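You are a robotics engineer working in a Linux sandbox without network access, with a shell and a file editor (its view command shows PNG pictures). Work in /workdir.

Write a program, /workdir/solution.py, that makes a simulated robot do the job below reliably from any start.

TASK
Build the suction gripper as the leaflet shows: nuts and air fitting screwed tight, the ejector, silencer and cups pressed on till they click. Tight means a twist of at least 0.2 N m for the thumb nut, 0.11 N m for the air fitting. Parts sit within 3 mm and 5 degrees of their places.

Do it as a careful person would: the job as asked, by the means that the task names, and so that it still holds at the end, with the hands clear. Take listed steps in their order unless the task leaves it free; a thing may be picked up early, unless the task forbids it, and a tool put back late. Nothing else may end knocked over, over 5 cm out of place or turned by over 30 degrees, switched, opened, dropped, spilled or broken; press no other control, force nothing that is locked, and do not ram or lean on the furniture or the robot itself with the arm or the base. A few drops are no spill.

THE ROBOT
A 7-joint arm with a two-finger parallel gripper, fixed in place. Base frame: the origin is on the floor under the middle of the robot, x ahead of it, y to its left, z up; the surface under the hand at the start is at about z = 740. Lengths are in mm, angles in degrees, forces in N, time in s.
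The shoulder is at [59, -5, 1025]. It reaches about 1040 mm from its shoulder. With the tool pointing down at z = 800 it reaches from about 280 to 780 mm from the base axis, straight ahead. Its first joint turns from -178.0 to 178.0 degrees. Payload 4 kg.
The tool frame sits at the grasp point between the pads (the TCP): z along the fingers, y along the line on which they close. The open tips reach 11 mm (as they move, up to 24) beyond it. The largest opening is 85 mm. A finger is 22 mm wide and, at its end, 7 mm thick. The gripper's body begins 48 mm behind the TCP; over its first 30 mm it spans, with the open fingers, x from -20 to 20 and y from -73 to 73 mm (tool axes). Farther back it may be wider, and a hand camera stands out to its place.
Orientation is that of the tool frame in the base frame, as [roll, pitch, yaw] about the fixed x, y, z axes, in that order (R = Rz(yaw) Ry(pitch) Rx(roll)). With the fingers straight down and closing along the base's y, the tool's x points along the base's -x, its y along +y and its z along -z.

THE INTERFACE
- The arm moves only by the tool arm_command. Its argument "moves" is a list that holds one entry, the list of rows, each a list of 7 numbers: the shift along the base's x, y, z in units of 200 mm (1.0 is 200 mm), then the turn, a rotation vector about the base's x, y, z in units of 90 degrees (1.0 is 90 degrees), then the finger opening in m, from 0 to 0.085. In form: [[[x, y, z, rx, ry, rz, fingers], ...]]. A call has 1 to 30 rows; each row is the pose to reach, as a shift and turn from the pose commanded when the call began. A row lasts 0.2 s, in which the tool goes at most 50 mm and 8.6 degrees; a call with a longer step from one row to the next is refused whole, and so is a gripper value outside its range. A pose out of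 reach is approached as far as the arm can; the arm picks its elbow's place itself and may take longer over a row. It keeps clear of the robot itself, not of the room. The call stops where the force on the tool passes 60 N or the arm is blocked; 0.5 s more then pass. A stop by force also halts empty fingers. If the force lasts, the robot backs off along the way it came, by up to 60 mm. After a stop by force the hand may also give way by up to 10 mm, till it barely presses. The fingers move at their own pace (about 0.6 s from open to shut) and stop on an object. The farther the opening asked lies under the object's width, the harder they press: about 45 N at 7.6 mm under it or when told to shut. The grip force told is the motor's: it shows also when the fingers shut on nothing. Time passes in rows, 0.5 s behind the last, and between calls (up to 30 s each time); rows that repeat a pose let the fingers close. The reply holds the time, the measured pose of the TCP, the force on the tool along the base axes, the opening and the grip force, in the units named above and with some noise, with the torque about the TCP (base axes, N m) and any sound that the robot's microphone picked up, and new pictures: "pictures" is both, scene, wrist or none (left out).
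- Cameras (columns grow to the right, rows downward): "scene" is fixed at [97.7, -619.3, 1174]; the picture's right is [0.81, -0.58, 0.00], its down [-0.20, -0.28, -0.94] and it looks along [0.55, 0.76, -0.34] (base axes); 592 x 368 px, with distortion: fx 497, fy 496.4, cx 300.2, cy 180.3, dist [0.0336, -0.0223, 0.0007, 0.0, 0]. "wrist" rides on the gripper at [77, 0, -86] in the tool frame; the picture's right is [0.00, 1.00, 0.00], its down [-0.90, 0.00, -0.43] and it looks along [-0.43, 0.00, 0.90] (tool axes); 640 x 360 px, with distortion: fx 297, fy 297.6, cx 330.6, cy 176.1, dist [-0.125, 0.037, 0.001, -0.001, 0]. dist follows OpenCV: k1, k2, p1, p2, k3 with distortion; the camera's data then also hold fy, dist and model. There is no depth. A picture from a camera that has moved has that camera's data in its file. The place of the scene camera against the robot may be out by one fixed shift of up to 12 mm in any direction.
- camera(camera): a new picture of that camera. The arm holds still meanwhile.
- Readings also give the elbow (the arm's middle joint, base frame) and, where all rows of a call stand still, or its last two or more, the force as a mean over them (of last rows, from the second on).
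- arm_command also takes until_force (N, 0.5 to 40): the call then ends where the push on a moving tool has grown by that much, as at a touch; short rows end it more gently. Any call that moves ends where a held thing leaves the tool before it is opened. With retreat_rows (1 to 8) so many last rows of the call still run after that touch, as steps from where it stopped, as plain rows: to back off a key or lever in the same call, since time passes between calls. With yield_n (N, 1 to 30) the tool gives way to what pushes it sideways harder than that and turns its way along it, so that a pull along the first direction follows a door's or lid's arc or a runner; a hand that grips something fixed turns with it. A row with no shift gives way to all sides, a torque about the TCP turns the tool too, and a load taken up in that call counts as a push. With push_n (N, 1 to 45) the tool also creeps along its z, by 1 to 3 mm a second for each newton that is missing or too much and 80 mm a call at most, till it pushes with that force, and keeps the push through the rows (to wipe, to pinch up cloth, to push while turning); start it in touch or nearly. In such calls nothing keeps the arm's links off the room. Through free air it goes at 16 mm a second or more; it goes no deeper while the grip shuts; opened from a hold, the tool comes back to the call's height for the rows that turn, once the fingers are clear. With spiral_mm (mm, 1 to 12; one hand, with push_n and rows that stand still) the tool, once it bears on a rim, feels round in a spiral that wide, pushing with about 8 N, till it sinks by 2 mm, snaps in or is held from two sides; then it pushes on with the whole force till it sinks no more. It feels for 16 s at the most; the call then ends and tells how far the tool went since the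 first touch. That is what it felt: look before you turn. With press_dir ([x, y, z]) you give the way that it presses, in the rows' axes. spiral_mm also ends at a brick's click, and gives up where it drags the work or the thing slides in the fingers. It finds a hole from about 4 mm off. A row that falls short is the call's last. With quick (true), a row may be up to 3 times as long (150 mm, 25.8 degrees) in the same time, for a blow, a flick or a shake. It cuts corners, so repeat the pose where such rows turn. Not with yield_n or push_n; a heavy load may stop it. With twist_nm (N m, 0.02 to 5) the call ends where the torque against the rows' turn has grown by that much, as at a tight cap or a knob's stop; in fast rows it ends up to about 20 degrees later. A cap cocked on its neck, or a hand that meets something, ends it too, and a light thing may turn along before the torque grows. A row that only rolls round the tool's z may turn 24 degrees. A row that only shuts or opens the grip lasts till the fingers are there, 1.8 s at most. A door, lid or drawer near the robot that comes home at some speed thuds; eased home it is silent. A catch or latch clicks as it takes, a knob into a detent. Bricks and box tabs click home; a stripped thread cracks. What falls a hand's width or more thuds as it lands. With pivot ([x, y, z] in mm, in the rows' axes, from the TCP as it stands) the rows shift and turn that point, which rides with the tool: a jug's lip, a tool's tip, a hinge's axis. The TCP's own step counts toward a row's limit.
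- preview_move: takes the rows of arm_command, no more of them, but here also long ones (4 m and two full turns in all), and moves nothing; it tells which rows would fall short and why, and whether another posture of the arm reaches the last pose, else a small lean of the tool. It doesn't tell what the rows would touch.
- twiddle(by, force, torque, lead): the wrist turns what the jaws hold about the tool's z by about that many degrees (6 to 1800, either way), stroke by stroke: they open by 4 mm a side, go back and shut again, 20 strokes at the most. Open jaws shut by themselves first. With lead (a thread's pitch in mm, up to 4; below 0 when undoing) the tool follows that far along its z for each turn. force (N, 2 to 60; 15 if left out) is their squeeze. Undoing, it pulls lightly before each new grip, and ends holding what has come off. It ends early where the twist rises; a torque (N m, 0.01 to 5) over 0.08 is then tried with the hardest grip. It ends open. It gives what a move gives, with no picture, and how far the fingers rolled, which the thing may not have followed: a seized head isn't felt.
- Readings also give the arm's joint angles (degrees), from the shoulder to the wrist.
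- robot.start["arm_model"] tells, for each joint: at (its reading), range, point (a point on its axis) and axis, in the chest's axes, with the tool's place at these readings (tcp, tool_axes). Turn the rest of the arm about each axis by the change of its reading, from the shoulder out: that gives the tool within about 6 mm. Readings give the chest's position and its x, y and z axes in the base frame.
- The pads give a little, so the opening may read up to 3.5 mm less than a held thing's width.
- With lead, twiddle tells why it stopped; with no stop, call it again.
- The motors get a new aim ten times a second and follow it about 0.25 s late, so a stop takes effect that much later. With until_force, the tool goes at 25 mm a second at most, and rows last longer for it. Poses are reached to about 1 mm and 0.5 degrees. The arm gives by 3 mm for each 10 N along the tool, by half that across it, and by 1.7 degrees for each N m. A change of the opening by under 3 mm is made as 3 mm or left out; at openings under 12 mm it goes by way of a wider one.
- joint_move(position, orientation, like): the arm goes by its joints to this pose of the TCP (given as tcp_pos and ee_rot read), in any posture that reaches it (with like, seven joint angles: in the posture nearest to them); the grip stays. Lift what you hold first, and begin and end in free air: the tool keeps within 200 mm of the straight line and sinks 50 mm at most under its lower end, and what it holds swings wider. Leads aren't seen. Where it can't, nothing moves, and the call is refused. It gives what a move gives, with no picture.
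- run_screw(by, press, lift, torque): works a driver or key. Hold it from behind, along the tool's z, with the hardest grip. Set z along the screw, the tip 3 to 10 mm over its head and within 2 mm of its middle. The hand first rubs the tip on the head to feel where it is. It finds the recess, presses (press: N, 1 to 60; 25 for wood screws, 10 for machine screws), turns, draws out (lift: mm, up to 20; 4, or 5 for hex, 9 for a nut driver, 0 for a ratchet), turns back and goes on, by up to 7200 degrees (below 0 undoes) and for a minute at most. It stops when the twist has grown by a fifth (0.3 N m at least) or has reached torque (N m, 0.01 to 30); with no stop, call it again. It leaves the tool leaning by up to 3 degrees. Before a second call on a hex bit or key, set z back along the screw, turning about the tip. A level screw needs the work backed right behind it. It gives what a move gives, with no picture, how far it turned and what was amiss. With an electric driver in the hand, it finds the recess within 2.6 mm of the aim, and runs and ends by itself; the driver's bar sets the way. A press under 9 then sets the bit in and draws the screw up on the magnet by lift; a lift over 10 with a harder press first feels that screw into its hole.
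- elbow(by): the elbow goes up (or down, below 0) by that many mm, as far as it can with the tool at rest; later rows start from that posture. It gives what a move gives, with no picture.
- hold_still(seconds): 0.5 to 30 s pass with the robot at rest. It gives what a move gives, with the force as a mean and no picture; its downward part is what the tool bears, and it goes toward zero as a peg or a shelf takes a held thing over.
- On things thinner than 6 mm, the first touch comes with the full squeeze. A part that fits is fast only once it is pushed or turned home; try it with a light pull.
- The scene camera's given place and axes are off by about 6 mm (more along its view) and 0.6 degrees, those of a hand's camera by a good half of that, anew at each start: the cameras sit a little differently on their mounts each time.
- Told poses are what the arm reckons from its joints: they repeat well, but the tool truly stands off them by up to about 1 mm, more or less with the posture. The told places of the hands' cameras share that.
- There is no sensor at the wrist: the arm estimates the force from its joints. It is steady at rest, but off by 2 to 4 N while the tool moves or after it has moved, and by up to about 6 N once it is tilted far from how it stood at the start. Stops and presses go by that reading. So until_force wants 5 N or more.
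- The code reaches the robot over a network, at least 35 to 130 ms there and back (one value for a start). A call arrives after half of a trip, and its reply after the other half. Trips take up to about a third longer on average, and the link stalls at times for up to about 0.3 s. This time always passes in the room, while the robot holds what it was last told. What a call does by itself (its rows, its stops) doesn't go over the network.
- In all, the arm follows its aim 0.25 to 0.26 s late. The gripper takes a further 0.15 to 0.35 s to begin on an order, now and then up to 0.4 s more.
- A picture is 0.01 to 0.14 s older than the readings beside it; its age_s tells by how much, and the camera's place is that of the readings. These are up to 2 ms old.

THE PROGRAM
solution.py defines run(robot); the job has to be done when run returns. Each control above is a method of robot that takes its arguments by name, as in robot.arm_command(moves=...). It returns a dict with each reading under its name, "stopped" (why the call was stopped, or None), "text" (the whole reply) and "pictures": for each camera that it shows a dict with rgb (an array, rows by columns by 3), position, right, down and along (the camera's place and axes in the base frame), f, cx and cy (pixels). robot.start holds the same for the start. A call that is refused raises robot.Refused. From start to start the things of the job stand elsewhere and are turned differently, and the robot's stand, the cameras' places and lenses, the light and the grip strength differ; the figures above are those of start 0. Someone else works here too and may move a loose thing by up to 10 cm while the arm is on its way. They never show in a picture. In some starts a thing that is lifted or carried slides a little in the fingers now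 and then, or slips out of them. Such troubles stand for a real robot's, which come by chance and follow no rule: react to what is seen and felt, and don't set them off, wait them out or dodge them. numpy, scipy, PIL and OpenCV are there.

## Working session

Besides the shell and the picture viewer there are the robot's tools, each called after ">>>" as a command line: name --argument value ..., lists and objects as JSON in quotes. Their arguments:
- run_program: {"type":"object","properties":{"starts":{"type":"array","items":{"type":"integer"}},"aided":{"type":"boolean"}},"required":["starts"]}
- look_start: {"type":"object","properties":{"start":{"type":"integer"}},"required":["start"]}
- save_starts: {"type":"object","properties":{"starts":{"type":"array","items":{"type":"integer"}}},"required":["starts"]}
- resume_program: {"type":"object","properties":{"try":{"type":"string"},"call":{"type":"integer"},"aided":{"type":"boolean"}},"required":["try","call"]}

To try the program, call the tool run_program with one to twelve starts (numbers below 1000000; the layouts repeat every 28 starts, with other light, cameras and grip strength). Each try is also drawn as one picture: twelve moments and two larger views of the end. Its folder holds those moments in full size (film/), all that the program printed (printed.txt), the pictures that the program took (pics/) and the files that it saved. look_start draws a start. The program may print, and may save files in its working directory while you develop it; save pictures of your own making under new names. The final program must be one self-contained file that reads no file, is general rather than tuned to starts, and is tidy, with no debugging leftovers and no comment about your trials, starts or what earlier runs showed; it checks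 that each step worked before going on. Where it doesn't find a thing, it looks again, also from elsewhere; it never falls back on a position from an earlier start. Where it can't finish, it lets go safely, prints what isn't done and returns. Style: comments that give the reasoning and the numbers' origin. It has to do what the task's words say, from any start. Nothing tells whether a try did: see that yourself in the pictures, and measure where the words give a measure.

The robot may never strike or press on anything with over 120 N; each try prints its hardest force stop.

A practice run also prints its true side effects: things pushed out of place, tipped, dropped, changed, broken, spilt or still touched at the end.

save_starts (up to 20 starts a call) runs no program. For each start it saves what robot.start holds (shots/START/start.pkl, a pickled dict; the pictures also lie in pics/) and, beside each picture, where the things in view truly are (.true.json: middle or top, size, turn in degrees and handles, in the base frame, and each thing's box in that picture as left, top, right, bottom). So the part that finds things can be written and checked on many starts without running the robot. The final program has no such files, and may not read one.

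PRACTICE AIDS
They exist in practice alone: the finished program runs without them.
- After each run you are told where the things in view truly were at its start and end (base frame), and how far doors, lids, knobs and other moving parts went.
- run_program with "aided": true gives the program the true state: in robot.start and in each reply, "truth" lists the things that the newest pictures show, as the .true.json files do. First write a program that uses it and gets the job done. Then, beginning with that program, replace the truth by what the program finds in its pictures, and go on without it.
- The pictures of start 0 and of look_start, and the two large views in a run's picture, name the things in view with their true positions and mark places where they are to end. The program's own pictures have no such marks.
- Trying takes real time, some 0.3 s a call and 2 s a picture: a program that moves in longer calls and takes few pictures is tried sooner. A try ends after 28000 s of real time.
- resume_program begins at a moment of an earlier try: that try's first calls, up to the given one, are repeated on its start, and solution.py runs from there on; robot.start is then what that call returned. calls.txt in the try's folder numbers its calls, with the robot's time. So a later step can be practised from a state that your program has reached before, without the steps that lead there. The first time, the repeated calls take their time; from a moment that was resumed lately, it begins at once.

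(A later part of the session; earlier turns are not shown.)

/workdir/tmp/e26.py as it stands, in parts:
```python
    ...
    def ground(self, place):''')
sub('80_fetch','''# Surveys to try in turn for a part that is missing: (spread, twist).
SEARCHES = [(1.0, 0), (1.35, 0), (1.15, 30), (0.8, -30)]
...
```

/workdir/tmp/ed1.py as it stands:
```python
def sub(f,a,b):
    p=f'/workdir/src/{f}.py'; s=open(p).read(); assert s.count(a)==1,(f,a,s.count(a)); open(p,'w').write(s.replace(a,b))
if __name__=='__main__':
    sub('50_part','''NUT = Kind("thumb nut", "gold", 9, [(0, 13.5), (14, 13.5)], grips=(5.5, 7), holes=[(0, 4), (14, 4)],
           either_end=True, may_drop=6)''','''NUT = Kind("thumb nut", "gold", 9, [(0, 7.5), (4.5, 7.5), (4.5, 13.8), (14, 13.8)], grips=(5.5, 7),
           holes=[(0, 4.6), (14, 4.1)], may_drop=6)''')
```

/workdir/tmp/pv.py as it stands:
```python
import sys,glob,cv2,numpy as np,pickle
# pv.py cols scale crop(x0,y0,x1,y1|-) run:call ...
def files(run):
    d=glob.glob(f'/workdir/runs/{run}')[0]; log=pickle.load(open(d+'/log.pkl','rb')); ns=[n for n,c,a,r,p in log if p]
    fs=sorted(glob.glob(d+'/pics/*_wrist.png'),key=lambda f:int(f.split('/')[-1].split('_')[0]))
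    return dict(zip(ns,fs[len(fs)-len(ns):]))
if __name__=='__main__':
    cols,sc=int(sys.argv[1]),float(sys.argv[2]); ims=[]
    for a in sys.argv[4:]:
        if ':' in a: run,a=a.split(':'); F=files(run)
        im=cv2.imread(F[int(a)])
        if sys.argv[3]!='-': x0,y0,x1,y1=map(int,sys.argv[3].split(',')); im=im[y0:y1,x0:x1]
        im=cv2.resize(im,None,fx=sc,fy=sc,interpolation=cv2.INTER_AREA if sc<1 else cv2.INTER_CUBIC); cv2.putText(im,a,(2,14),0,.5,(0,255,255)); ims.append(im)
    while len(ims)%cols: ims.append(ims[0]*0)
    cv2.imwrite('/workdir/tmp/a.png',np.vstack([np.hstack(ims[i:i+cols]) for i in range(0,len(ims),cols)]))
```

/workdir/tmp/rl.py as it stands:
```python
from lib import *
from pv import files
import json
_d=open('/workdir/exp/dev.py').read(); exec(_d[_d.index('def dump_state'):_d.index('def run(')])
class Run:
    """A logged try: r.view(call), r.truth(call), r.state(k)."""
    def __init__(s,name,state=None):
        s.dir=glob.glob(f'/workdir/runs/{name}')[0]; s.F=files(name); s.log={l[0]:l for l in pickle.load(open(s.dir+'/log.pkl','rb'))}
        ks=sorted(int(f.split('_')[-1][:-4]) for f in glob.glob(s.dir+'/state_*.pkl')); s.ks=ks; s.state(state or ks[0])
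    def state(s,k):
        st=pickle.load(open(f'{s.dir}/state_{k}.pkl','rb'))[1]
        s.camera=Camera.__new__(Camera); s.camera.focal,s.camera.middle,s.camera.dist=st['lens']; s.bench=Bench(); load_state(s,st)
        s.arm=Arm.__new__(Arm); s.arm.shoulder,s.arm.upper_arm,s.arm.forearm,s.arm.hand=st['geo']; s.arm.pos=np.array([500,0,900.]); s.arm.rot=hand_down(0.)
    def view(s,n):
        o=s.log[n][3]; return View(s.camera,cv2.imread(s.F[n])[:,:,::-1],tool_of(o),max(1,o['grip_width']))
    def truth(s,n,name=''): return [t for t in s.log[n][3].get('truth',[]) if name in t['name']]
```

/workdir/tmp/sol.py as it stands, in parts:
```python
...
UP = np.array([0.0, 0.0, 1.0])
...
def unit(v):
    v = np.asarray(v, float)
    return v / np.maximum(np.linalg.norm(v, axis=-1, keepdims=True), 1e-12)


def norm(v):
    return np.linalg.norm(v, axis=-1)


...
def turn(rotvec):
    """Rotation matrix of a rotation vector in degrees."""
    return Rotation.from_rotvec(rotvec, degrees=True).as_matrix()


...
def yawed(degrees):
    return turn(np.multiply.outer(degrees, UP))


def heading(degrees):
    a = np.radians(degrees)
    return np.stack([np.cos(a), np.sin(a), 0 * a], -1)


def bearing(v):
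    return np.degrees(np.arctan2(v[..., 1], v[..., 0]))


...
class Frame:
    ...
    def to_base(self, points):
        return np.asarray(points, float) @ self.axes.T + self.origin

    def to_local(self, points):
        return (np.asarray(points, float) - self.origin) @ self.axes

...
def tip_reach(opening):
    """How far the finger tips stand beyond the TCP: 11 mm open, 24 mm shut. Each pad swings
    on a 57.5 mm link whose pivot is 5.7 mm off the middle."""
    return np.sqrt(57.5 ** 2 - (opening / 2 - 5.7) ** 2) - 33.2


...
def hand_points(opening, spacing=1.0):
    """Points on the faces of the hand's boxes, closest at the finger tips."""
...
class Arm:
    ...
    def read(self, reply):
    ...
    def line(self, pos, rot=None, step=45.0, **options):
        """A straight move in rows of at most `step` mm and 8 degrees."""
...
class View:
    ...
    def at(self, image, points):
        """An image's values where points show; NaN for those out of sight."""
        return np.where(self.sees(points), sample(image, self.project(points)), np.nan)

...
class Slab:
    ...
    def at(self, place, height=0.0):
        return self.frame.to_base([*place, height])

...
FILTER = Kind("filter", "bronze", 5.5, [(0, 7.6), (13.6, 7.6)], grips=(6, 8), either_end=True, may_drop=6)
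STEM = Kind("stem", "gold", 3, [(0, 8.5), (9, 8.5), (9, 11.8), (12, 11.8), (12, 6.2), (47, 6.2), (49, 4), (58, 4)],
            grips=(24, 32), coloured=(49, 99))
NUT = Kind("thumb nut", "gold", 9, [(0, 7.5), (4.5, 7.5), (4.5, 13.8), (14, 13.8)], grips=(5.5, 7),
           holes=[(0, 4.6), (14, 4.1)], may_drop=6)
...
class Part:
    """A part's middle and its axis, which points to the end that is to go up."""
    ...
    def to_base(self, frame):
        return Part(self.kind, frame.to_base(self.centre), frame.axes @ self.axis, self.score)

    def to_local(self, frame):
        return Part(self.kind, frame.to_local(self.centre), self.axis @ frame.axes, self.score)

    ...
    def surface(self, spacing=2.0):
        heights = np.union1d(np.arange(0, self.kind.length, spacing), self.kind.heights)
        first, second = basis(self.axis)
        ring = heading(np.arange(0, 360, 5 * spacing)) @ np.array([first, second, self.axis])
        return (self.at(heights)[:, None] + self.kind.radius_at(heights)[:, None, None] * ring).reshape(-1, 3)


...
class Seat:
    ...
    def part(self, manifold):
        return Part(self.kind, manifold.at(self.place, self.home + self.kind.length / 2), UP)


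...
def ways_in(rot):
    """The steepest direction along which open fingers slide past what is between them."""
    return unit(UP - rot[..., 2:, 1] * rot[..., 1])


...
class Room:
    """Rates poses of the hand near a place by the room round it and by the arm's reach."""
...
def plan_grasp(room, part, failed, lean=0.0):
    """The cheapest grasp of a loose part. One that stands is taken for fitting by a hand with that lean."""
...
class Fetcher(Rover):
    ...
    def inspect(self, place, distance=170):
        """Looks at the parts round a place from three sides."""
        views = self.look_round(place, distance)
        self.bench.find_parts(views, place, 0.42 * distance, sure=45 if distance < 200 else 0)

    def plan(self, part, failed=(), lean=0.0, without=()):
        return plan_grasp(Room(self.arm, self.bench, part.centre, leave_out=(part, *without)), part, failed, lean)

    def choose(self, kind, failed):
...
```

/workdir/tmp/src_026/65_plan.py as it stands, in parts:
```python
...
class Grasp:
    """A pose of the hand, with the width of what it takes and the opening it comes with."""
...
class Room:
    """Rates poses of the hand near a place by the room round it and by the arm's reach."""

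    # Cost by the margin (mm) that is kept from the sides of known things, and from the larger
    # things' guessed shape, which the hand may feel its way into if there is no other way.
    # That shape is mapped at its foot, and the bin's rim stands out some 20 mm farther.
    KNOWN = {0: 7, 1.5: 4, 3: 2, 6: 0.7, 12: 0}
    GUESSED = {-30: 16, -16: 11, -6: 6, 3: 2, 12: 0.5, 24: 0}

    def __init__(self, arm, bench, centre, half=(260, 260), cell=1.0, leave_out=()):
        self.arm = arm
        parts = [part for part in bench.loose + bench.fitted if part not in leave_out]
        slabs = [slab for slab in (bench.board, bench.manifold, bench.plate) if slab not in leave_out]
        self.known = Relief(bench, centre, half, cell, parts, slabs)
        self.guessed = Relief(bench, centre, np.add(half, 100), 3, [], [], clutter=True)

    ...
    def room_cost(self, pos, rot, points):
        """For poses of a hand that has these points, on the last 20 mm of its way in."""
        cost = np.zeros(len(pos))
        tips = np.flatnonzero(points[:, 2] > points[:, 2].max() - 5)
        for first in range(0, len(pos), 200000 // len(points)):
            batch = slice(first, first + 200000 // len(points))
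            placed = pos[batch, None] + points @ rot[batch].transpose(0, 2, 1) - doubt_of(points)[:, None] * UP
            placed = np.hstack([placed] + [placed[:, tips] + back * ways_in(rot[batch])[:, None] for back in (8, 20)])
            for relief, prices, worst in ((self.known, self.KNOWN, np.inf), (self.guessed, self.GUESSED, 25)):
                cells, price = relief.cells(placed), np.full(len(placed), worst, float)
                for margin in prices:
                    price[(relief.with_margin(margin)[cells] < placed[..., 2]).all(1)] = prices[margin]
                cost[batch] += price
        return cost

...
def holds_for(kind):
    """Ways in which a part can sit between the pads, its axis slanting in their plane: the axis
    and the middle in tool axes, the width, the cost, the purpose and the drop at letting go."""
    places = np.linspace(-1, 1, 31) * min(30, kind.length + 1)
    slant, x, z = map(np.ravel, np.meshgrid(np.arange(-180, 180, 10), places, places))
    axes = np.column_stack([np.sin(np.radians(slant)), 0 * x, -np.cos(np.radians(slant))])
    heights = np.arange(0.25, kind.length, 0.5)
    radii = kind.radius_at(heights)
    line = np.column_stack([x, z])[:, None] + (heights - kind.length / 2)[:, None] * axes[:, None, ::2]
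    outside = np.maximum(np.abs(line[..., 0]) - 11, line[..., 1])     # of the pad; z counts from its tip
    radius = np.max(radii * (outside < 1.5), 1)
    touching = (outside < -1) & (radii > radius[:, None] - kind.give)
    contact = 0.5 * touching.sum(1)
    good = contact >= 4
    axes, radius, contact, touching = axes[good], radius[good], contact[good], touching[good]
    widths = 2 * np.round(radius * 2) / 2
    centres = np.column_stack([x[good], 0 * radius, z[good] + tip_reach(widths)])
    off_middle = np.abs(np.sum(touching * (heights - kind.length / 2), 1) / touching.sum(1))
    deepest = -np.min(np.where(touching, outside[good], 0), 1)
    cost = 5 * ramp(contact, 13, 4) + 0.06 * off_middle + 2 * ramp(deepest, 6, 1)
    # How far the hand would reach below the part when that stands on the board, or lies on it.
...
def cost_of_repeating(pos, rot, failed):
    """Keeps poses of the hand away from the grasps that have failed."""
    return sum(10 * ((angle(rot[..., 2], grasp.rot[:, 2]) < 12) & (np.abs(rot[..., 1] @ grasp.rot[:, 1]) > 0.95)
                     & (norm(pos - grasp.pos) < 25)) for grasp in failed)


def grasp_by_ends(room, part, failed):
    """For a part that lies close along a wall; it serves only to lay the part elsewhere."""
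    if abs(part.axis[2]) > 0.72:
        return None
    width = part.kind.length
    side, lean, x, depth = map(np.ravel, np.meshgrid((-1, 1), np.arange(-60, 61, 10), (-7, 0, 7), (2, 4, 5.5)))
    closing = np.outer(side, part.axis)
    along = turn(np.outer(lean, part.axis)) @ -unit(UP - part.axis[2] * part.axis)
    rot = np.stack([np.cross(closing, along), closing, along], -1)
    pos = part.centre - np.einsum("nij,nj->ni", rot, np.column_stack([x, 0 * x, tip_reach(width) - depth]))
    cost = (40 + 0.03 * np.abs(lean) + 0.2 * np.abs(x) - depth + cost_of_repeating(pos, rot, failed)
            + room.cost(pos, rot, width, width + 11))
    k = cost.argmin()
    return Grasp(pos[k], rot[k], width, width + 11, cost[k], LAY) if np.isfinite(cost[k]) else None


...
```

```bash
cd /workdir/tmp && cat > mc2.py <<'E'
# Monte Carlo: parts in the gap between board and bin; tries until a grasp is really free
import os
os.environ['OMP_NUM_THREADS']=os.environ['OPENBLAS_NUM_THREADS']='1'
from rl import *
from multiprocessing import Pool
cv2.setNumThreads(1)
def in_bin(b,P,m=0):
    L=b.board.frame.to_local(P); d=norm(np.maximum(np.stack([27+15-L[...,0],355+15-L[...,1]],-1),0))-15
    return (d<m)&(L[...,2]<52+m+np.clip(-d-15,0,40))
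def verdict(b,p,g):
    pts=g.pos+hand_points(g.opening,0.7)@g.rot.T; way=ways_in(g.rot)
    if any(in_bin(b,pts+k*way).any() for k in range(0,81,8)): return 'bin'
    S=(p.surface(0.7)-g.pos)@g.rot; t=tip_reach(g.width)
    w=2*np.abs(S[(np.abs(S[:,0])<11)&(S[:,2]<t),1]).max()
    if w>g.width+2 and abs(p.axis@g.rot[:,1])<0.7: return 'wide'
    return 'ok'
def room(arm,b,p,failed):
    import inspect
    if 'wary' in inspect.signature(Room.__init__).parameters: return Room(arm,b,p.centre,leave_out=(p,),wary=len(failed))
    return Room(arm,b,p.centre,leave_out=(p,))
def job(i):
    rng=np.random.default_rng(i); name=['026_start228','026_start229','026_start233','026_start208','026_start207'][i%5]
    r=Run(name,1); b=r.bench; F=b.board.frame; kind=[STEM,STEM,STEM,FILTER,NUT][i//5%5]
    while True:
        if kind is STEM: axis=unit(heading(rng.uniform(0,360))-0.162*UP); z=8.9
        elif kind is NUT: axis=UP; z=7
        else: axis,z=(UP,6.8) if rng.random()<.5 else (heading(rng.uniform(0,360)),7.6)
        p=Part(kind,F.to_base([rng.uniform(10,165),rng.uniform(310,360),z-10]),axis,0.4); S=p.surface(2)
        if not in_bin(b,S,0.5).any() and F.to_local(S)[:,1].min()>310.3: break
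    if i==0: p=Part(STEM,[667,513.5,748.6],[-83,-54,-16],0.4)
    b.loose=[p]; failed=[]; out=[]
    for k in range(8):
        g=plan_grasp(room(r.arm,b,p,failed),p,failed)
        if g is None: out.append('none'); break
        out.append(verdict(b,p,g))
        if out[-1]=='ok': break
        failed.append(g)
    return i,name[-3:],kind.name,F.to_local(p.centre).round()[:2],round(bearing(p.axis)),out,None if g is None else (round(g.cost),g.purpose)
if __name__=='__main__':
    with Pool(2) as P: res=P.map(job,range(int(sys.argv[1])),1)
    for x in res:
        if len(x[5])>2 or x[5][-1]!='ok': print(*x)
    print('first',sum(x[5]==['ok'] for x in res),'in3',sum('ok' in x[5][:3] for x in res),'never',sum('ok' not in x[5] for x in res),'of',len(res),'touches',sum(x[5].count('bin') for x in res),'wide',sum(x[5].count('wide') for x in res))
E
time python3 mc2.py 75
```

```text
0 228 stem [ 59. 333.] -147 ['bin', 'bin', 'bin', 'bin', 'bin', 'bin', 'bin', 'bin'] (43, 2)
1 229 stem [ 58. 331.] -18 ['bin', 'bin', 'bin', 'bin', 'bin', 'bin', 'bin', 'bin'] (44, 2)
2 233 stem [114. 331.] 156 ['bin', 'bin', 'bin', 'bin', 'bin', 'bin', 'bin', 'bin'] (55, 1)
4 207 stem [150. 334.] -164 ['bin', 'bin', 'bin', 'bin', 'bin', 'bin', 'bin', 'bin'] (56, 1)
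5 228 stem [ 88. 322.] -177 ['bin', 'bin', 'bin', 'bin', 'bin', 'bin', 'bin', 'bin'] (129, 2)
6 229 stem [ 63. 328.] -166 ['bin', 'bin', 'bin', 'wide', 'bin', 'bin', 'bin', 'bin'] (45, 2)
7 233 stem [ 90. 333.] 13 ['bin', 'bin', 'bin', 'bin', 'bin', 'bin', 'bin', 'bin'] (48, 2)
8 208 stem [ 50. 340.] 152 ['bin', 'bin', 'bin', 'bin', 'bin', 'bin', 'bin', 'bin'] (41, 1)
9 207 stem [ 96. 338.] -176 ['bin', 'bin', 'bin', 'bin', 'bin', 'bin', 'bin', 'bin'] (56, 1)
10 228 stem [138. 327.] -16 ['bin', 'bin', 'bin', 'bin', 'bin', 'bin', 'bin', 'bin'] (132, 2)
11 229 stem [140. 333.] 9 ['bin', 'bin', 'bin', 'bin', 'bin', 'bin', 'bin', 'bin'] (68, 2)
12 233 stem [ 10. 337.] -51 ['bin', 'wide', 'bin', 'bin', 'bin', 'wide', 'wide', 'wide'] (33, 2)
13 208 stem [112. 333.] -15 ['bin', 'bin', 'bin', 'bin', 'bin', 'bin', 'bin', 'bin'] (54, 2)
14 207 stem [ 56. 333.] -10 ['bin', 'bin', 'bin', 'bin', 'bin', 'bin', 'bin', 'bin'] (44, 2)
17 233 filter [ 96. 328.] 58 ['bin', 'bin', 'bin', 'bin', 'bin', 'bin', 'bin', 'bin'] (60, 2)
22 233 thumb nut [ 24. 343.] 0 ['bin', 'bin', 'bin', 'ok'] (15, 1)
25 228 stem [107. 340.] -178 ['bin', 'bin', 'bin', 'bin', 'bin', 'bin', 'bin', 'bin'] (50, 1)
26 229 stem [ 35. 345.] -18 ['bin', 'bin', 'bin', 'ok'] (33, 2)
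27 233 stem [ 41. 325.] 4 ['wide', 'bin', 'wide', 'bin', 'wide', 'bin', 'wide', 'bin'] (66, 2)
28 208 stem [ 18. 326.] 12 ['wide', 'bin', 'bin', 'wide', 'bin', 'wide', 'bin', 'bin'] (45, 2)
29 207 stem [ 88. 336.] 18 ['bin', 'bin', 'bin', 'bin', 'bin', 'bin', 'bin', 'bin'] (55, 2)
30 228 stem [159. 333.] 0 ['bin', 'bin', 'bin', 'bin', 'bin', 'bin', 'bin', 'bin'] (67, 2)
31 229 stem [ 20. 344.] -35 ['bin', 'bin', 'bin', 'wide', 'ok'] (33, 2)
32 233 stem [ 59. 337.] 165 ['bin', 'bin', 'bin', 'bin', 'bin', 'bin', 'bin', 'bin'] (41, 1)
33 208 stem [ 77. 330.] -171 ['bin', 'bin', 'bin', 'bin', 'bin', 'bin', 'bin', 'bin'] (48, 2)
34 207 stem [ 55. 330.] 170 ['bin', 'bin', 'bin', 'bin', 'bin', 'bin', 'bin', 'bin'] (48, 2)
35 228 stem [ 14. 339.] 16 ['wide', 'wide', 'wide', 'wide', 'wide', 'wide', 'wide', 'wide'] (36, 2)
36 229 stem [146. 322.] -167 ['bin', 'bin', 'bin', 'bin', 'bin', 'bin', 'bin', 'bin'] (87, 2)
37 233 stem [ 58. 335.] 23 ['bin', 'bin', 'bin', 'bin', 'bin', 'bin', 'bin', 'bin'] (43, 2)
38 208 stem [ 71. 330.] -171 ['bin', 'bin', 'bin', 'bin', 'bin', 'bin', 'bin', 'bin'] (48, 2)
41 229 filter [ 89. 340.] 126 ['bin', 'bin', 'bin', 'bin', 'bin', 'bin', 'bin', 'bin'] (70, 2)
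42 233 filter [143. 345.] 158 ['bin', 'bin', 'bin', 'bin', 'bin', 'bin', 'bin', 'bin'] (58, 1)
50 228 stem [ 47. 342.] -10 ['bin', 'bin', 'bin', 'bin', 'bin', 'bin', 'bin', 'bin'] (41, 2)
51 229 stem [ 43. 331.] -3 ['bin', 'bin', 'bin', 'bin', 'ok'] (37, 2)
52 233 stem [149. 334.] -19 ['bin', 'bin', 'bin', 'bin', 'bin', 'bin', 'bin', 'bin'] (59, 2)
53 208 stem [121. 327.] 4 ['bin', 'bin', 'bin', 'bin', 'bin', 'bin', 'bin', 'bin'] (73, 2)
55 228 stem [ 62. 340.] 177 ['bin', 'bin', 'bin', 'bin', 'bin', 'bin', 'bin', 'bin'] (42, 2)
56 229 stem [ 20. 353.] -44 ['bin', 'bin', 'bin', 'bin', 'bin', 'wide', 'bin', 'bin'] (40, 2)
57 233 stem [ 86. 327.] -161 ['bin', 'bin', 'bin', 'wide', 'bin', 'bin', 'bin', 'wide'] (50, 2)
58 208 stem [ 75. 323.] -18 ['bin', 'bin', 'bin', 'bin', 'bin', 'bin', 'bin', 'bin'] (63, 2)
59 207 stem [163. 330.] -176 ['bin', 'bin', 'bin', 'bin', 'bin', 'bin', 'bin', 'bin'] (52, 2)
60 228 stem [144. 338.] -3 ['bin', 'bin', 'bin', 'bin', 'bin', 'bin', 'bin', 'bin'] (66, 2)
61 229 stem [134. 324.] 1 ['bin', 'bin', 'bin', 'bin', 'bin', 'bin', 'bin', 'bin'] (95, 2)
62 233 stem [108. 332.] 158 ['bin', 'bin', 'bin', 'bin', 'bin', 'bin', 'bin', 'bin'] (55, 2)
63 208 stem [ 87. 334.] -4 ['bin', 'bin', 'bin', 'bin', 'bin', 'bin', 'bin', 'bin'] (46, 2)
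64 207 stem [ 75. 338.] 12 ['bin', 'bin', 'bin', 'bin', 'bin', 'bin', 'bin', 'bin'] (49, 2)
68 208 filter [141. 344.] 0 ['bin', 'bin', 'bin', 'ok'] (19, 1)
first 23 in3 28 never 42 of 75 touches 334 wide 24
real	1m0.730s
user	1m58.784s
sys	0m0.564s
```

```bash
cd /workdir/tmp && cat > e27.py <<'E'
from ed1 import sub
sub('65_plan','''    # That shape is mapped at its foot, and the bin's rim stands out some 20 mm farther.
''','''    # That shape is mapped at its foot, and the bin's rim stands out 12 mm farther. Each try that
    # has failed makes it more `wary` of them.
''')
sub('65_plan','''half=(260, 260), cell=1.0, leave_out=()):
        self.arm = arm
''','''half=(260, 260), cell=1.0, leave_out=(), wary=0):
        self.arm, self.wary = arm, wary
''')
sub('65_plan','''            for relief, prices, worst in ((self.known, self.KNOWN, np.inf), (self.guessed, self.GUESSED, 25)):
''','''            for relief, prices, worst, weight in ((self.known, self.KNOWN, np.inf, 1),
                                                  (self.guessed, self.GUESSED, 25, 1 + 4 * self.wary)):
''')
sub('65_plan','cost[batch] += price\n','cost[batch] += weight * price\n')
sub('65_plan','''    outside = np.maximum(np.abs(line[..., 0]) - 11, line[..., 1])     # of the pad; z counts from its tip
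    radius = np.max(radii * (outside < 1.5), 1)
    touching = (outside < -1) & (radii > radius[:, None] - kind.give)
''','''
    def off_pad(points):                     # z counts from the pad's tip
        return np.maximum(np.abs(points[..., 0]) - 11, points[..., 1])

    outside, across = off_pad(line), axes[:, None, 2::-2] * [1, -1]
    # A slanting pad may meet a flange beside the axis, too.
    radius = np.max([np.max(radii * np.sqrt(1 - share ** 2) * (off_pad(line + share * radii[:, None] * across) < 1.5), 1)
                     for share in (-0.7, -0.4, 0, 0.4, 0.7)], 0)
    touching = (outside < -1) & (radii > radius[:, None] - kind.give)
''')
old=open('/workdir/src/65_plan.py').read()
old=old[old.index('    width = part.kind.length\n    side, lean'):old.index('    k = cost.argmin()\n    return Grasp(pos[k], rot[k], width, width + 11')]
sub('65_plan',old,'''    width, sags = part.kind.length, abs(part.axis[2]) < 0.2      # a stem sags by 9 degrees to its tip
    side, skew, lean, x, depth = map(np.ravel, np.meshgrid((-1, 1), (-14, -7, 0, 7, 14), np.arange(-60, 61, 10),
                                                           (-7, -3.5, 0, 3.5, 7), (2, 4, 5.5, 7)))
    closing = side[:, None] * (yawed(skew) @ unit(part.axis * [1, 1, not sags]))
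    along = np.einsum("nij,nj->ni", turn(lean[:, None] * closing), -unit(UP - closing[:, 2:] * closing))
    rot = np.stack([np.cross(closing, along), closing, along], -1)
    pos = part.centre - np.einsum("nij,nj->ni", rot, np.column_stack([x, 0 * x, tip_reach(width) - depth]))
    ends = (part.at(np.array([0, width])) - pos[:, None]) @ rot
    cover = np.minimum(11 - np.abs(ends[..., 0]), tip_reach(width) - ends[..., 2]).min(1)   # of the ends' middles
    pos, rot, cost = (column[cover > 0] for column in (pos, rot, 40 + 0.03 * np.abs(lean) + 0.2 * np.abs(skew) - cover))
    cost += cost_of_repeating(pos, rot, failed) + room.cost(pos, rot, width, width + 11)
''')
sub('80_fetch','''        return plan_grasp(Room(self.arm, self.bench, part.centre, leave_out=(part, *without)), part, failed, lean)
''','''        room = Room(self.arm, self.bench, part.centre, leave_out=(part, *without), wary=len(failed))
        return plan_grasp(room, part, failed, lean)
''')
E
python3 e27.py && time python3 mc2.py 75
```

```text
0 228 stem [ 59. 333.] -147 ['bin', 'bin', 'bin', 'bin', 'bin', 'bin', 'bin', 'bin'] (116, 2)
2 233 stem [114. 331.] 156 ['bin', 'bin', 'bin', 'bin', 'bin', 'bin', 'bin', 'bin'] (134, 2)
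8 208 stem [ 50. 340.] 152 ['bin', 'bin', 'bin', 'bin', 'bin', 'bin', 'bin', 'bin'] (115, 2)
12 233 stem [ 10. 337.] -51 ['bin', 'bin', 'ok'] (34, 1)
17 233 filter [ 96. 328.] 58 ['bin', 'bin', 'bin', 'bin', 'bin', 'bin', 'bin', 'bin'] (114, 2)
29 207 stem [ 88. 336.] 18 ['bin', 'bin', 'bin', 'bin', 'bin', 'bin', 'bin', 'bin'] (131, 2)
30 228 stem [159. 333.] 0 ['bin', 'bin', 'bin', 'bin', 'bin', 'bin', 'bin', 'bin'] (829, 2)
32 233 stem [ 59. 337.] 165 ['bin', 'bin', 'ok'] (45, 2)
36 229 stem [146. 322.] -167 ['none'] None
37 233 stem [ 58. 335.] 23 ['bin', 'bin', 'bin', 'bin', 'bin', 'bin', 'bin', 'bin'] (102, 2)
41 229 filter [ 89. 340.] 126 ['bin', 'bin', 'bin', 'bin', 'bin', 'bin', 'bin', 'bin'] (170, 2)
42 233 filter [143. 345.] 158 ['bin', 'bin', 'bin', 'bin', 'bin', 'bin', 'bin', 'bin'] (129, 2)
55 228 stem [ 62. 340.] 177 ['bin', 'bin', 'ok'] (45, 2)
60 228 stem [144. 338.] -3 ['bin', 'bin', 'bin', 'bin', 'bin', 'bin', 'bin', 'bin'] (172, 2)
62 233 stem [108. 332.] 158 ['bin', 'bin', 'bin', 'bin', 'bin', 'bin', 'bin', 'bin'] (131, 2)
64 207 stem [ 75. 338.] 12 ['bin', 'bin', 'bin', 'bin', 'bin', 'bin', 'bin', 'bin'] (129, 2)
first 33 in3 62 never 13 of 75 touches 128 wide 0
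real	0m34.479s
user	1m6.695s
sys	0m0.566s
```

```bash
cd /workdir/tmp && cat > mc3.py <<'E'
from mc2 import *
import mc2
def oroom(arm,b,p,failed):
    R=Room(arm,b,p.centre,leave_out=(p,)); g=R.known.grid.copy(); g[...,2]=b.level+1
    R.known.heights=np.where(in_bin(b,g),b.level+62,R.known.heights).astype(np.float32); R.guessed.heights[:]=b.level
    return R
mc2.room=oroom
if __name__=='__main__':
    with Pool(2) as P: res=P.map(job,[0,2,8,17,29,30,36,37,41,42,60,62,64],1)
    for x in res: print(*x)
E
python3 mc3.py
```

```text
0 228 stem [ 59. 333.] -147 ['ok'] (35, 2)
2 233 stem [114. 331.] 156 ['none'] None
8 208 stem [ 50. 340.] 152 ['ok'] (43, 2)
17 233 filter [ 96. 328.] 58 ['ok'] (31, 2)
29 207 stem [ 88. 336.] 18 ['none'] None
30 228 stem [159. 333.] 0 ['none'] None
36 229 stem [146. 322.] -167 ['none'] None
37 233 stem [ 58. 335.] 23 ['none'] None
41 229 filter [ 89. 340.] 126 ['none'] None
42 233 filter [143. 345.] 158 ['none'] None
60 228 stem [144. 338.] -3 ['none'] None
62 233 stem [108. 332.] 158 ['none'] None
64 207 stem [ 75. 338.] 12 ['ok'] (46, 2)
```

```bash
cd /workdir/tmp && sed -i 's/for k in range(8):/for k in range(20):/; s/if len(x\[5\])>2 or x\[5\]\[-1\]!=.ok.: print(\*x)/if len(x[5])>3 or x[5][-1]!="ok": print(*x[:5],len(x[5]),x[5][-1],x[6])/' mc2.py && python3 - <<'E'
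from ed1 import sub
sub('80_fetch','wary=len(failed))','wary=bool(failed))')
sub('65_plan','1 + 4 * self.wary','5 if self.wary else 1')
E
sed -i 's/wary=len(failed)/wary=bool(failed)/' mc2.py; time python3 mc2.py 100
```

```text
0 228 stem [ 59. 333.] -147 20 bin (224, 2)
2 233 stem [114. 331.] 156 20 bin (111, 2)
8 208 stem [ 50. 340.] 152 12 ok (75, 2)
17 233 filter [ 96. 328.] 58 20 bin (140, 2)
29 207 stem [ 88. 336.] 18 20 bin (103, 2)
30 228 stem [159. 333.] 0 20 bin (349, 2)
36 229 stem [146. 322.] -167 1 none None
37 233 stem [ 58. 335.] 23 20 bin (74, 2)
41 229 filter [ 89. 340.] 126 20 bin (121, 2)
42 233 filter [143. 345.] 158 20 bin (110, 2)
60 228 stem [144. 338.] -3 20 bin (166, 2)
62 233 stem [108. 332.] 158 20 bin (123, 2)
64 207 stem [ 75. 338.] 12 20 bin (99, 2)
76 229 stem [158. 337.] 169 20 bin (141, 2)
78 208 stem [152. 336.] 151 20 bin (116, 2)
81 229 stem [ 41. 330.] 162 4 ok (41, 2)
first 48 in3 84 never 14 of 100 touches 315 wide 0
real	1m11.600s
user	2m20.776s
sys	0m0.695s
```

```bash
cd /workdir && diff -r tmp/src_026 src; awk 'length>120 {print FILENAME": "FNR}' src/*.py; wc -l src/*.py; cat build.sh
```

```text
diff -r tmp/src_026/65_plan.py src/65_plan.py
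37c37,38
<     # That shape is mapped at its foot, and the bin's rim stands out some 20 mm farther.
---
>     # That shape is mapped at its foot, and the bin's rim stands out 12 mm farther. Each try that
>     # has failed makes it more `wary` of them.
41,42c42,43
<     def __init__(self, arm, bench, centre, half=(260, 260), cell=1.0, leave_out=()):
<         self.arm = arm
---
>     def __init__(self, arm, bench, centre, half=(260, 260), cell=1.0, leave_out=(), wary=0):
>         self.arm, self.wary = arm, wary
65c66,67
<             for relief, prices, worst in ((self.known, self.KNOWN, np.inf), (self.guessed, self.GUESSED, 25)):
---
>             for relief, prices, worst, weight in ((self.known, self.KNOWN, np.inf, 1),
>                                                   (self.guessed, self.GUESSED, 25, 5 if self.wary else 1)):
69c71
<                 cost[batch] += price
---
>                 cost[batch] += weight * price
91,92c93,100
<     outside = np.maximum(np.abs(line[..., 0]) - 11, line[..., 1])     # of the pad; z counts from its tip
<     radius = np.max(radii * (outside < 1.5), 1)
---
> 
>     def off_pad(points):                     # z counts from the pad's tip
>         return np.maximum(np.abs(points[..., 0]) - 11, points[..., 1])
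> 
>     outside, across = off_pad(line), axes[:, None, 2::-2] * [1, -1]
>     # A slanting pad may meet a flange beside the axis, too.
>     radius = np.max([np.max(radii * np.sqrt(1 - share ** 2) * (off_pad(line + share * radii[:, None] * across) < 1.5), 1)
>                      for share in (-0.7, -0.4, 0, 0.4, 0.7)], 0)
135,138c143,147
<     width = part.kind.length
<     side, lean, x, depth = map(np.ravel, np.meshgrid((-1, 1), np.arange(-60, 61, 10), (-7, 0, 7), (2, 4, 5.5)))
<     closing = np.outer(side, part.axis)
<     along = turn(np.outer(lean, part.axis)) @ -unit(UP - part.axis[2] * part.axis)
---
>     width, sags = part.kind.length, abs(part.axis[2]) < 0.2      # a stem sags by 9 degrees to its tip
>     side, skew, lean, x, depth = map(np.ravel, np.meshgrid((-1, 1), (-14, -7, 0, 7, 14), np.arange(-60, 61, 10),
>                                                            (-7, -3.5, 0, 3.5, 7), (2, 4, 5.5, 7)))
>     closing = side[:, None] * (yawed(skew) @ unit(part.axis * [1, 1, not sags]))
>     along = np.einsum("nij,nj->ni", turn(lean[:, None] * closing), -unit(UP - closing[:, 2:] * closing))
141,142c150,153
<     cost = (40 + 0.03 * np.abs(lean) + 0.2 * np.abs(x) - depth + cost_of_repeating(pos, rot, failed)
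<             + room.cost(pos, rot, width, width + 11))
---
>     ends = (part.at(np.array([0, width])) - pos[:, None]) @ rot
>     cover = np.minimum(11 - np.abs(ends[..., 0]), tip_reach(width) - ends[..., 2]).min(1)   # of the ends' middles
>     pos, rot, cost = (column[cover > 0] for column in (pos, rot, 40 + 0.03 * np.abs(lean) + 0.2 * np.abs(skew) - cover))
>     cost += cost_of_repeating(pos, rot, failed) + room.cost(pos, rot, width, width + 11)
diff -r tmp/src_026/80_fetch.py src/80_fetch.py
19c19,20
<         return plan_grasp(Room(self.arm, self.bench, part.centre, leave_out=(part, *without)), part, failed, lean)
---
>         room = Room(self.arm, self.bench, part.centre, leave_out=(part, *without), wary=bool(failed))
>         return plan_grasp(room, part, failed, lean)
src/65_plan.py: 99
   122 src/10_geometry.py
   196 src/20_hand.py
   126 src/30_view.py
   169 src/40_slab.py
   280 src/50_part.py
   204 src/60_bench.py
   238 src/65_plan.py
   182 src/70_eyes.py
   177 src/80_fetch.py
   330 src/90_build.py
  2024 total
#!/bin/sh
# build.sh [extra files]: solution.py = src/*.py + extras
cd /workdir && cat src/*.py "$@" > solution.py && python3 -m py_compile solution.py && wc -l solution.py
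```

```bash
cd /workdir && cat src/65_plan.py
```

```text
# ---------------------------------------------------------------- choosing grasps

# What a grasp is for: to fit the part, to stand it up on the board, or to lay it there so that
# the next grasp can stand it up.
FIT, STAND, LAY = 0, 1, 2

# Grasps are ranked by a cost in which one more setting down and taking up counts 12. A tight spot,
# a poor hold or a joint near its end each add a share of that.


class Grasp:
    """A pose of the hand, with the width of what it takes and the opening it comes with."""

    def __init__(self, pos, rot, width, opening, cost, purpose=FIT, drop=0.0):
        self.pos, self.rot, self.width, self.opening = pos, rot, width, opening
        self.cost, self.purpose, self.drop = cost, purpose, drop


def ways_in(rot):
    """The steepest direction along which open fingers slide past what is between them."""
    return unit(UP - rot[..., 2:, 1] * rot[..., 1])


def doubt_of(points):
    """The clearance that points of the hand keep from the ground: the hand's shape is known
    best at the tips."""
    return np.interp(points[:, 2], [-50, 5], [5, 1.2])


class Room:
    """Rates poses of the hand near a place by the room round it and by the arm's reach."""

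    # Cost by the margin (mm) that is kept from the sides of known things, and from the larger
    # things' guessed shape, which the hand may feel its way into if there is no other way.
    # That shape is mapped at its foot, and the bin's rim stands out 12 mm farther. Each try that
    # has failed makes it more `wary` of them.
    KNOWN = {0: 7, 1.5: 4, 3: 2, 6: 0.7, 12: 0}
    GUESSED = {-30: 16, -16: 11, -6: 6, 3: 2, 12: 0.5, 24: 0}

    def __init__(self, arm, bench, centre, half=(260, 260), cell=1.0, leave_out=(), wary=0):
        self.arm, self.wary = arm, wary
        parts = [part for part in bench.loose + bench.fitted if part not in leave_out]
        slabs = [slab for slab in (bench.board, bench.manifold, bench.plate) if slab not in leave_out]
        self.known = Relief(bench, centre, half, cell, parts, slabs)
        self.guessed = Relief(bench, centre, np.add(half, 100), 3, [], [], clutter=True)

    def is_clear(self, points):
        """Whether the hand may go to these points without feeling its way."""
        return self.known.rise(points, 3) < 0 and self.guessed.rise(points, 24) < 0

    def reach_cost(self, pos, rot):
        stretch, _, roll = self.arm.posture(pos, rot)
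        cost = 3 * ramp(stretch, 0.92, 0.98) + 3 * ramp(stretch, 0.42, STRETCH[0]) + 2 * ramp(np.abs(roll), 110, 158)
        return np.where(self.arm.reaches(pos, rot) & self.arm.reaches(pos + 30 * ways_in(rot), rot), cost, np.inf)

    def room_cost(self, pos, rot, points):
        """For poses of a hand that has these points, on the last 20 mm of its way in."""
        cost = np.zeros(len(pos))
        tips = np.flatnonzero(points[:, 2] > points[:, 2].max() - 5)
        for first in range(0, len(pos), 200000 // len(points)):
            batch = slice(first, first + 200000 // len(points))
            placed = pos[batch, None] + points @ rot[batch].transpose(0, 2, 1) - doubt_of(points)[:, None] * UP
            placed = np.hstack([placed] + [placed[:, tips] + back * ways_in(rot[batch])[:, None] for back in (8, 20)])
            for relief, prices, worst, weight in ((self.known, self.KNOWN, np.inf, 1),
                                                  (self.guessed, self.GUESSED, 25, 5 if self.wary else 1)):
                cells, price = relief.cells(placed), np.full(len(placed), worst, float)
                for margin in prices:
                    price[(relief.with_margin(margin)[cells] < placed[..., 2]).all(1)] = prices[margin]
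                cost[batch] += weight * price
        return cost

    def cost(self, pos, rot, width, opening):
        """The whole cost of poses at which the fingers move between two openings."""
        cost = self.reach_cost(pos, rot)
        fine = np.isfinite(cost)
        shut = hand_points(width)
        cost[fine] += self.room_cost(pos[fine], rot[fine], np.vstack([hand_points(opening), shut[shut[:, 2] > 10]]))
        return cost


@cache
def holds_for(kind):
    """Ways in which a part can sit between the pads, its axis slanting in their plane: the axis
    and the middle in tool axes, the width, the cost, the purpose and the drop at letting go."""
    places = np.linspace(-1, 1, 31) * min(30, kind.length + 1)
    slant, x, z = map(np.ravel, np.meshgrid(np.arange(-180, 180, 10), places, places))
    axes = np.column_stack([np.sin(np.radians(slant)), 0 * x, -np.cos(np.radians(slant))])
    heights = np.arange(0.25, kind.length, 0.5)
    radii = kind.radius_at(heights)
    line = np.column_stack([x, z])[:, None] + (heights - kind.length / 2)[:, None] * axes[:, None, ::2]

    def off_pad(points):                     # z counts from the pad's tip
        return np.maximum(np.abs(points[..., 0]) - 11, points[..., 1])

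    outside, across = off_pad(line), axes[:, None, 2::-2] * [1, -1]
    # A slanting pad may meet a flange beside the axis, too.
    radius = np.max([np.max(radii * np.sqrt(1 - share ** 2) * (off_pad(line + share * radii[:, None] * across) < 1.5), 1)
                     for share in (-0.7, -0.4, 0, 0.4, 0.7)], 0)
    touching = (outside < -1) & (radii > radius[:, None] - kind.give)
    contact = 0.5 * touching.sum(1)
    good = contact >= 4
    axes, radius, contact, touching = axes[good], radius[good], contact[good], touching[good]
    widths = 2 * np.round(radius * 2) / 2
    centres = np.column_stack([x[good], 0 * radius, z[good] + tip_reach(widths)])
    off_middle = np.abs(np.sum(touching * (heights - kind.length / 2), 1) / touching.sum(1))
    deepest = -np.min(np.where(touching, outside[good], 0), 1)
    cost = 5 * ramp(contact, 13, 4) + 0.06 * off_middle + 2 * ramp(deepest, 6, 1)
    # How far the hand would reach below the part when that stands on the board, or lies on it.
    sides = np.cross(axes, [0, 1, 0]) * -np.sign(axes[:, :1] + 1e-9)
    ups = axes * np.where(kind.either_end & (axes[:, 2:] > 0), -1, 1)
    below = np.zeros((2, len(axes)))
    for width in np.unique(widths):
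        corners = np.vstack([box_corners(box) for box in hand_boxes(width)])
        for row, (up, depth) in enumerate(((ups, kind.length / 2), (sides, kind.radius))):
            lowest = np.min(up @ corners.T - 1.5 * doubt_of(corners), 1) - np.sum(up * centres, 1)
            below[row, widths == width] = np.maximum(-lowest - depth, 0)[widths == width]
    stands = below[0] <= kind.may_drop
    drops = np.where(stands, below[0], below[1])
    cost += np.where(stands, 12 + 4 * ramp(ups[:, 2], -0.7, 0), 24) + 0.4 * drops
    good = stands | (below[1] <= 3)
    return [column[good] for column in (axes, centres, widths, cost, np.where(stands, STAND, LAY), drops)]


def turns_that_align(tool_axes, axis, closing):
    """Orientations of the tool that bring axes in its xz plane onto `axis`, its y onto `closing`."""
    y = np.broadcast_to([0.0, 1.0, 0.0], tool_axes.shape)
    there = np.stack(np.broadcast_arrays(axis, closing, np.cross(axis, closing)), -1)
    return there @ np.stack([tool_axes, y, np.cross(tool_axes, y)], -2)


def cost_of_repeating(pos, rot, failed):
    """Keeps poses of the hand away from the grasps that have failed."""
    return sum(10 * ((angle(rot[..., 2], grasp.rot[:, 2]) < 12) & (np.abs(rot[..., 1] @ grasp.rot[:, 1]) > 0.95)
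                     & (norm(pos - grasp.pos) < 25)) for grasp in failed)


def grasp_by_ends(room, part, failed):
    """For a part that lies close along a wall; it serves only to lay the part elsewhere."""
    if abs(part.axis[2]) > 0.72:
        return None
    width, sags = part.kind.length, abs(part.axis[2]) < 0.2      # a stem sags by 9 degrees to its tip
    side, skew, lean, x, depth = map(np.ravel, np.meshgrid((-1, 1), (-14, -7, 0, 7, 14), np.arange(-60, 61, 10),
                                                           (-7, -3.5, 0, 3.5, 7), (2, 4, 5.5, 7)))
    closing = side[:, None] * (yawed(skew) @ unit(part.axis * [1, 1, not sags]))
    along = np.einsum("nij,nj->ni", turn(lean[:, None] * closing), -unit(UP - closing[:, 2:] * closing))
    rot = np.stack([np.cross(closing, along), closing, along], -1)
    pos = part.centre - np.einsum("nij,nj->ni", rot, np.column_stack([x, 0 * x, tip_reach(width) - depth]))
    ends = (part.at(np.array([0, width])) - pos[:, None]) @ rot
    cover = np.minimum(11 - np.abs(ends[..., 0]), tip_reach(width) - ends[..., 2]).min(1)   # of the ends' middles
    pos, rot, cost = (column[cover > 0] for column in (pos, rot, 40 + 0.03 * np.abs(lean) + 0.2 * np.abs(skew) - cover))
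    cost += cost_of_repeating(pos, rot, failed) + room.cost(pos, rot, width, width + 11)
    k = cost.argmin()
    return Grasp(pos[k], rot[k], width, width + 11, cost[k], LAY) if np.isfinite(cost[k]) else None


def plan_grasp(room, part, failed, lean=0.0):
    """The cheapest grasp of a loose part. One that stands is taken for fitting by a hand with that lean."""
    kind = part.kind
    axes, centres, widths, costs, purposes, drops = holds_for(kind)
    if part.stands:
        for rank, height in enumerate(kind.grips):
            width = 2 * kind.radius_at(np.arange(height, kind.length, 0.25)).max()
            axis = hand_down(0.0, lean)[2]
            centre = tip_reach(width) * UP + (kind.length / 2 - height - 11 * abs(axis[0])) * axis
            axes, centres = np.vstack([axes, axis]), np.vstack([centres, centre])
            widths, costs = np.append(widths, width), np.append(costs, 0.7 * rank)
            purposes, drops = np.append(purposes, FIT), np.append(drops, 0)
    # Each hold is tried all round the part's axis, where the fingers close within 46 degrees of level
    # and point at least 27 degrees down.
    level = unit(np.cross(part.axis, UP + 1e-6))
    closings = heading(np.arange(0, 360, 15)) @ np.array([level, np.cross(part.axis, level), UP])
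    closings = closings[np.abs(closings[:, 2]) < 0.72]
    slants, slant_of = np.unique(np.round(axes, 6), axis=0, return_inverse=True)
    turns = turns_that_align(slants[:, None], part.axis, closings)
    holds, ways = np.nonzero(turns[slant_of.ravel(), :, 2, 2] < -0.45)
    rot = turns[slant_of.ravel()[holds], ways]
    pos = part.centre - np.einsum("nij,nj->ni", rot, centres[holds])
    base = costs[holds] + 3 * np.abs(rot[:, 2, 1]) + 1.5 * (1 - rot[:, 2, 2] ** 2)
    base += cost_of_repeating(pos, rot, failed)
    best, reach = grasp_by_ends(room, part, failed), room.reach_cost(pos, rot)
    for width in np.unique(widths):
        for gap, price in ((13, 0), (7, 2)):
            # The tips alone sort out most; of each orientation the best three are then rated in full.
            picks = np.flatnonzero((widths[holds] == width) & (base + reach + price < (best.cost if best else np.inf)))
            pads = [*hand_boxes(width + gap)[[0, 6]], *hand_boxes(width)[[0, 6]]]
            tips = np.vstack([box_corners(pad)[1::2] for pad in pads])
            rough = base[picks] + room.room_cost(pos[picks], rot[picks], tips)
            family = (slant_of.ravel()[holds[picks]] * 24 + ways[picks])[np.isfinite(rough)]
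            picks, rough = picks[np.isfinite(rough)], rough[np.isfinite(rough)]
            order = np.lexsort((rough, family))
            picks = picks[order[np.arange(len(order)) - np.searchsorted(family[order], family[order]) < 3]]
            total = base[picks] + price + room.cost(pos[picks], rot[picks], width, width + gap)
            if len(picks) and total.min() < (best.cost if best else np.inf):
                k = picks[total.argmin()]
                best = Grasp(pos[k], rot[k], width, width + gap, total.min(), purposes[holds[k]], drops[holds[k]])
    return best


def cost_of_raising(room, kind, centres, axes):
    """How hard it is to take parts that lie level so that they can be stood up: the hand has to
    come over their upper ends, at about 50 degrees to their axes."""
    choices = []
    for side in (-1, 1):
        rot = turns_that_align(turn([0, -50 * side, 0]) @ -UP, axes, side * np.cross(axes, UP))
        choices.append(room.cost(centres + 5 * UP - 22 * rot[..., 2], rot, 2 * kind.radius, 2 * kind.radius + 13))
    return np.min(choices, 0)


def plan_put_down(arm, bench, held, grasp):
    """The hand's pose that stands or lays a held part on a free spot of the board."""
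    board = bench.board.frame
    room = Room(arm, bench, board.origin, (380, 520), 2.0)
    flat = np.abs(room.known.heights - board.origin[2]) < 1.5
    space = 2 * cv2.distanceTransform(flat.astype(np.uint8), cv2.DIST_L2, 5)[::9, ::9].ravel()
    spots = room.known.grid[::9, ::9].reshape(-1, 3) + 10 * UP
    reach = norm((spots - arm.shoulder)[:, :2])
    # A good spot has room for the next grasp, is near, and lies where an upright hand reaches with ease.
    price = (8 * ramp(space, 65, 15) + 0.005 * norm(spots - arm.pos)
             + 5 * ramp(reach, 620, 700) + 3 * ramp(reach, 420, 320) + 99 * (space < held.kind.radius + 5))
    best = np.argsort(price)[:60]
    closings, opening = heading(np.arange(0, 360, 15)), max(2 * held.kind.radius, grasp.width) + 12
    if grasp.purpose != LAY:
        rot, height = turns_that_align(held.axis, UP, closings), held.kind.length / 2
    elif held.axis[1]:                       # held by its ends
        rot, height = hand_down(bearing(closings)), held.kind.radius
    else:
        axes = np.cross(UP, closings) * np.sign(held.axis[0])
        rot, height = turns_that_align(held.axis, axes, closings), held.kind.radius
    spot, way = np.repeat(best, len(rot)), np.tile(np.arange(len(rot)), len(best))
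    pos = spots[spot] + (height + grasp.drop) * UP - rot[way] @ held.centre
    turning = 0.004 * norm(turn_vector(rot @ arm.rot.T))
    total = price[spot] + room.cost(pos, rot[way], grasp.width, opening) + turning[way]
    if grasp.purpose == LAY:
        total += np.minimum(cost_of_raising(room, held.kind, spots[spot] + height * UP, rot[way] @ held.axis), 30)
    k = total.argmin()
    return Grasp(pos[k], rot[way[k]], grasp.width, opening, total[k], grasp.purpose, grasp.drop)
```

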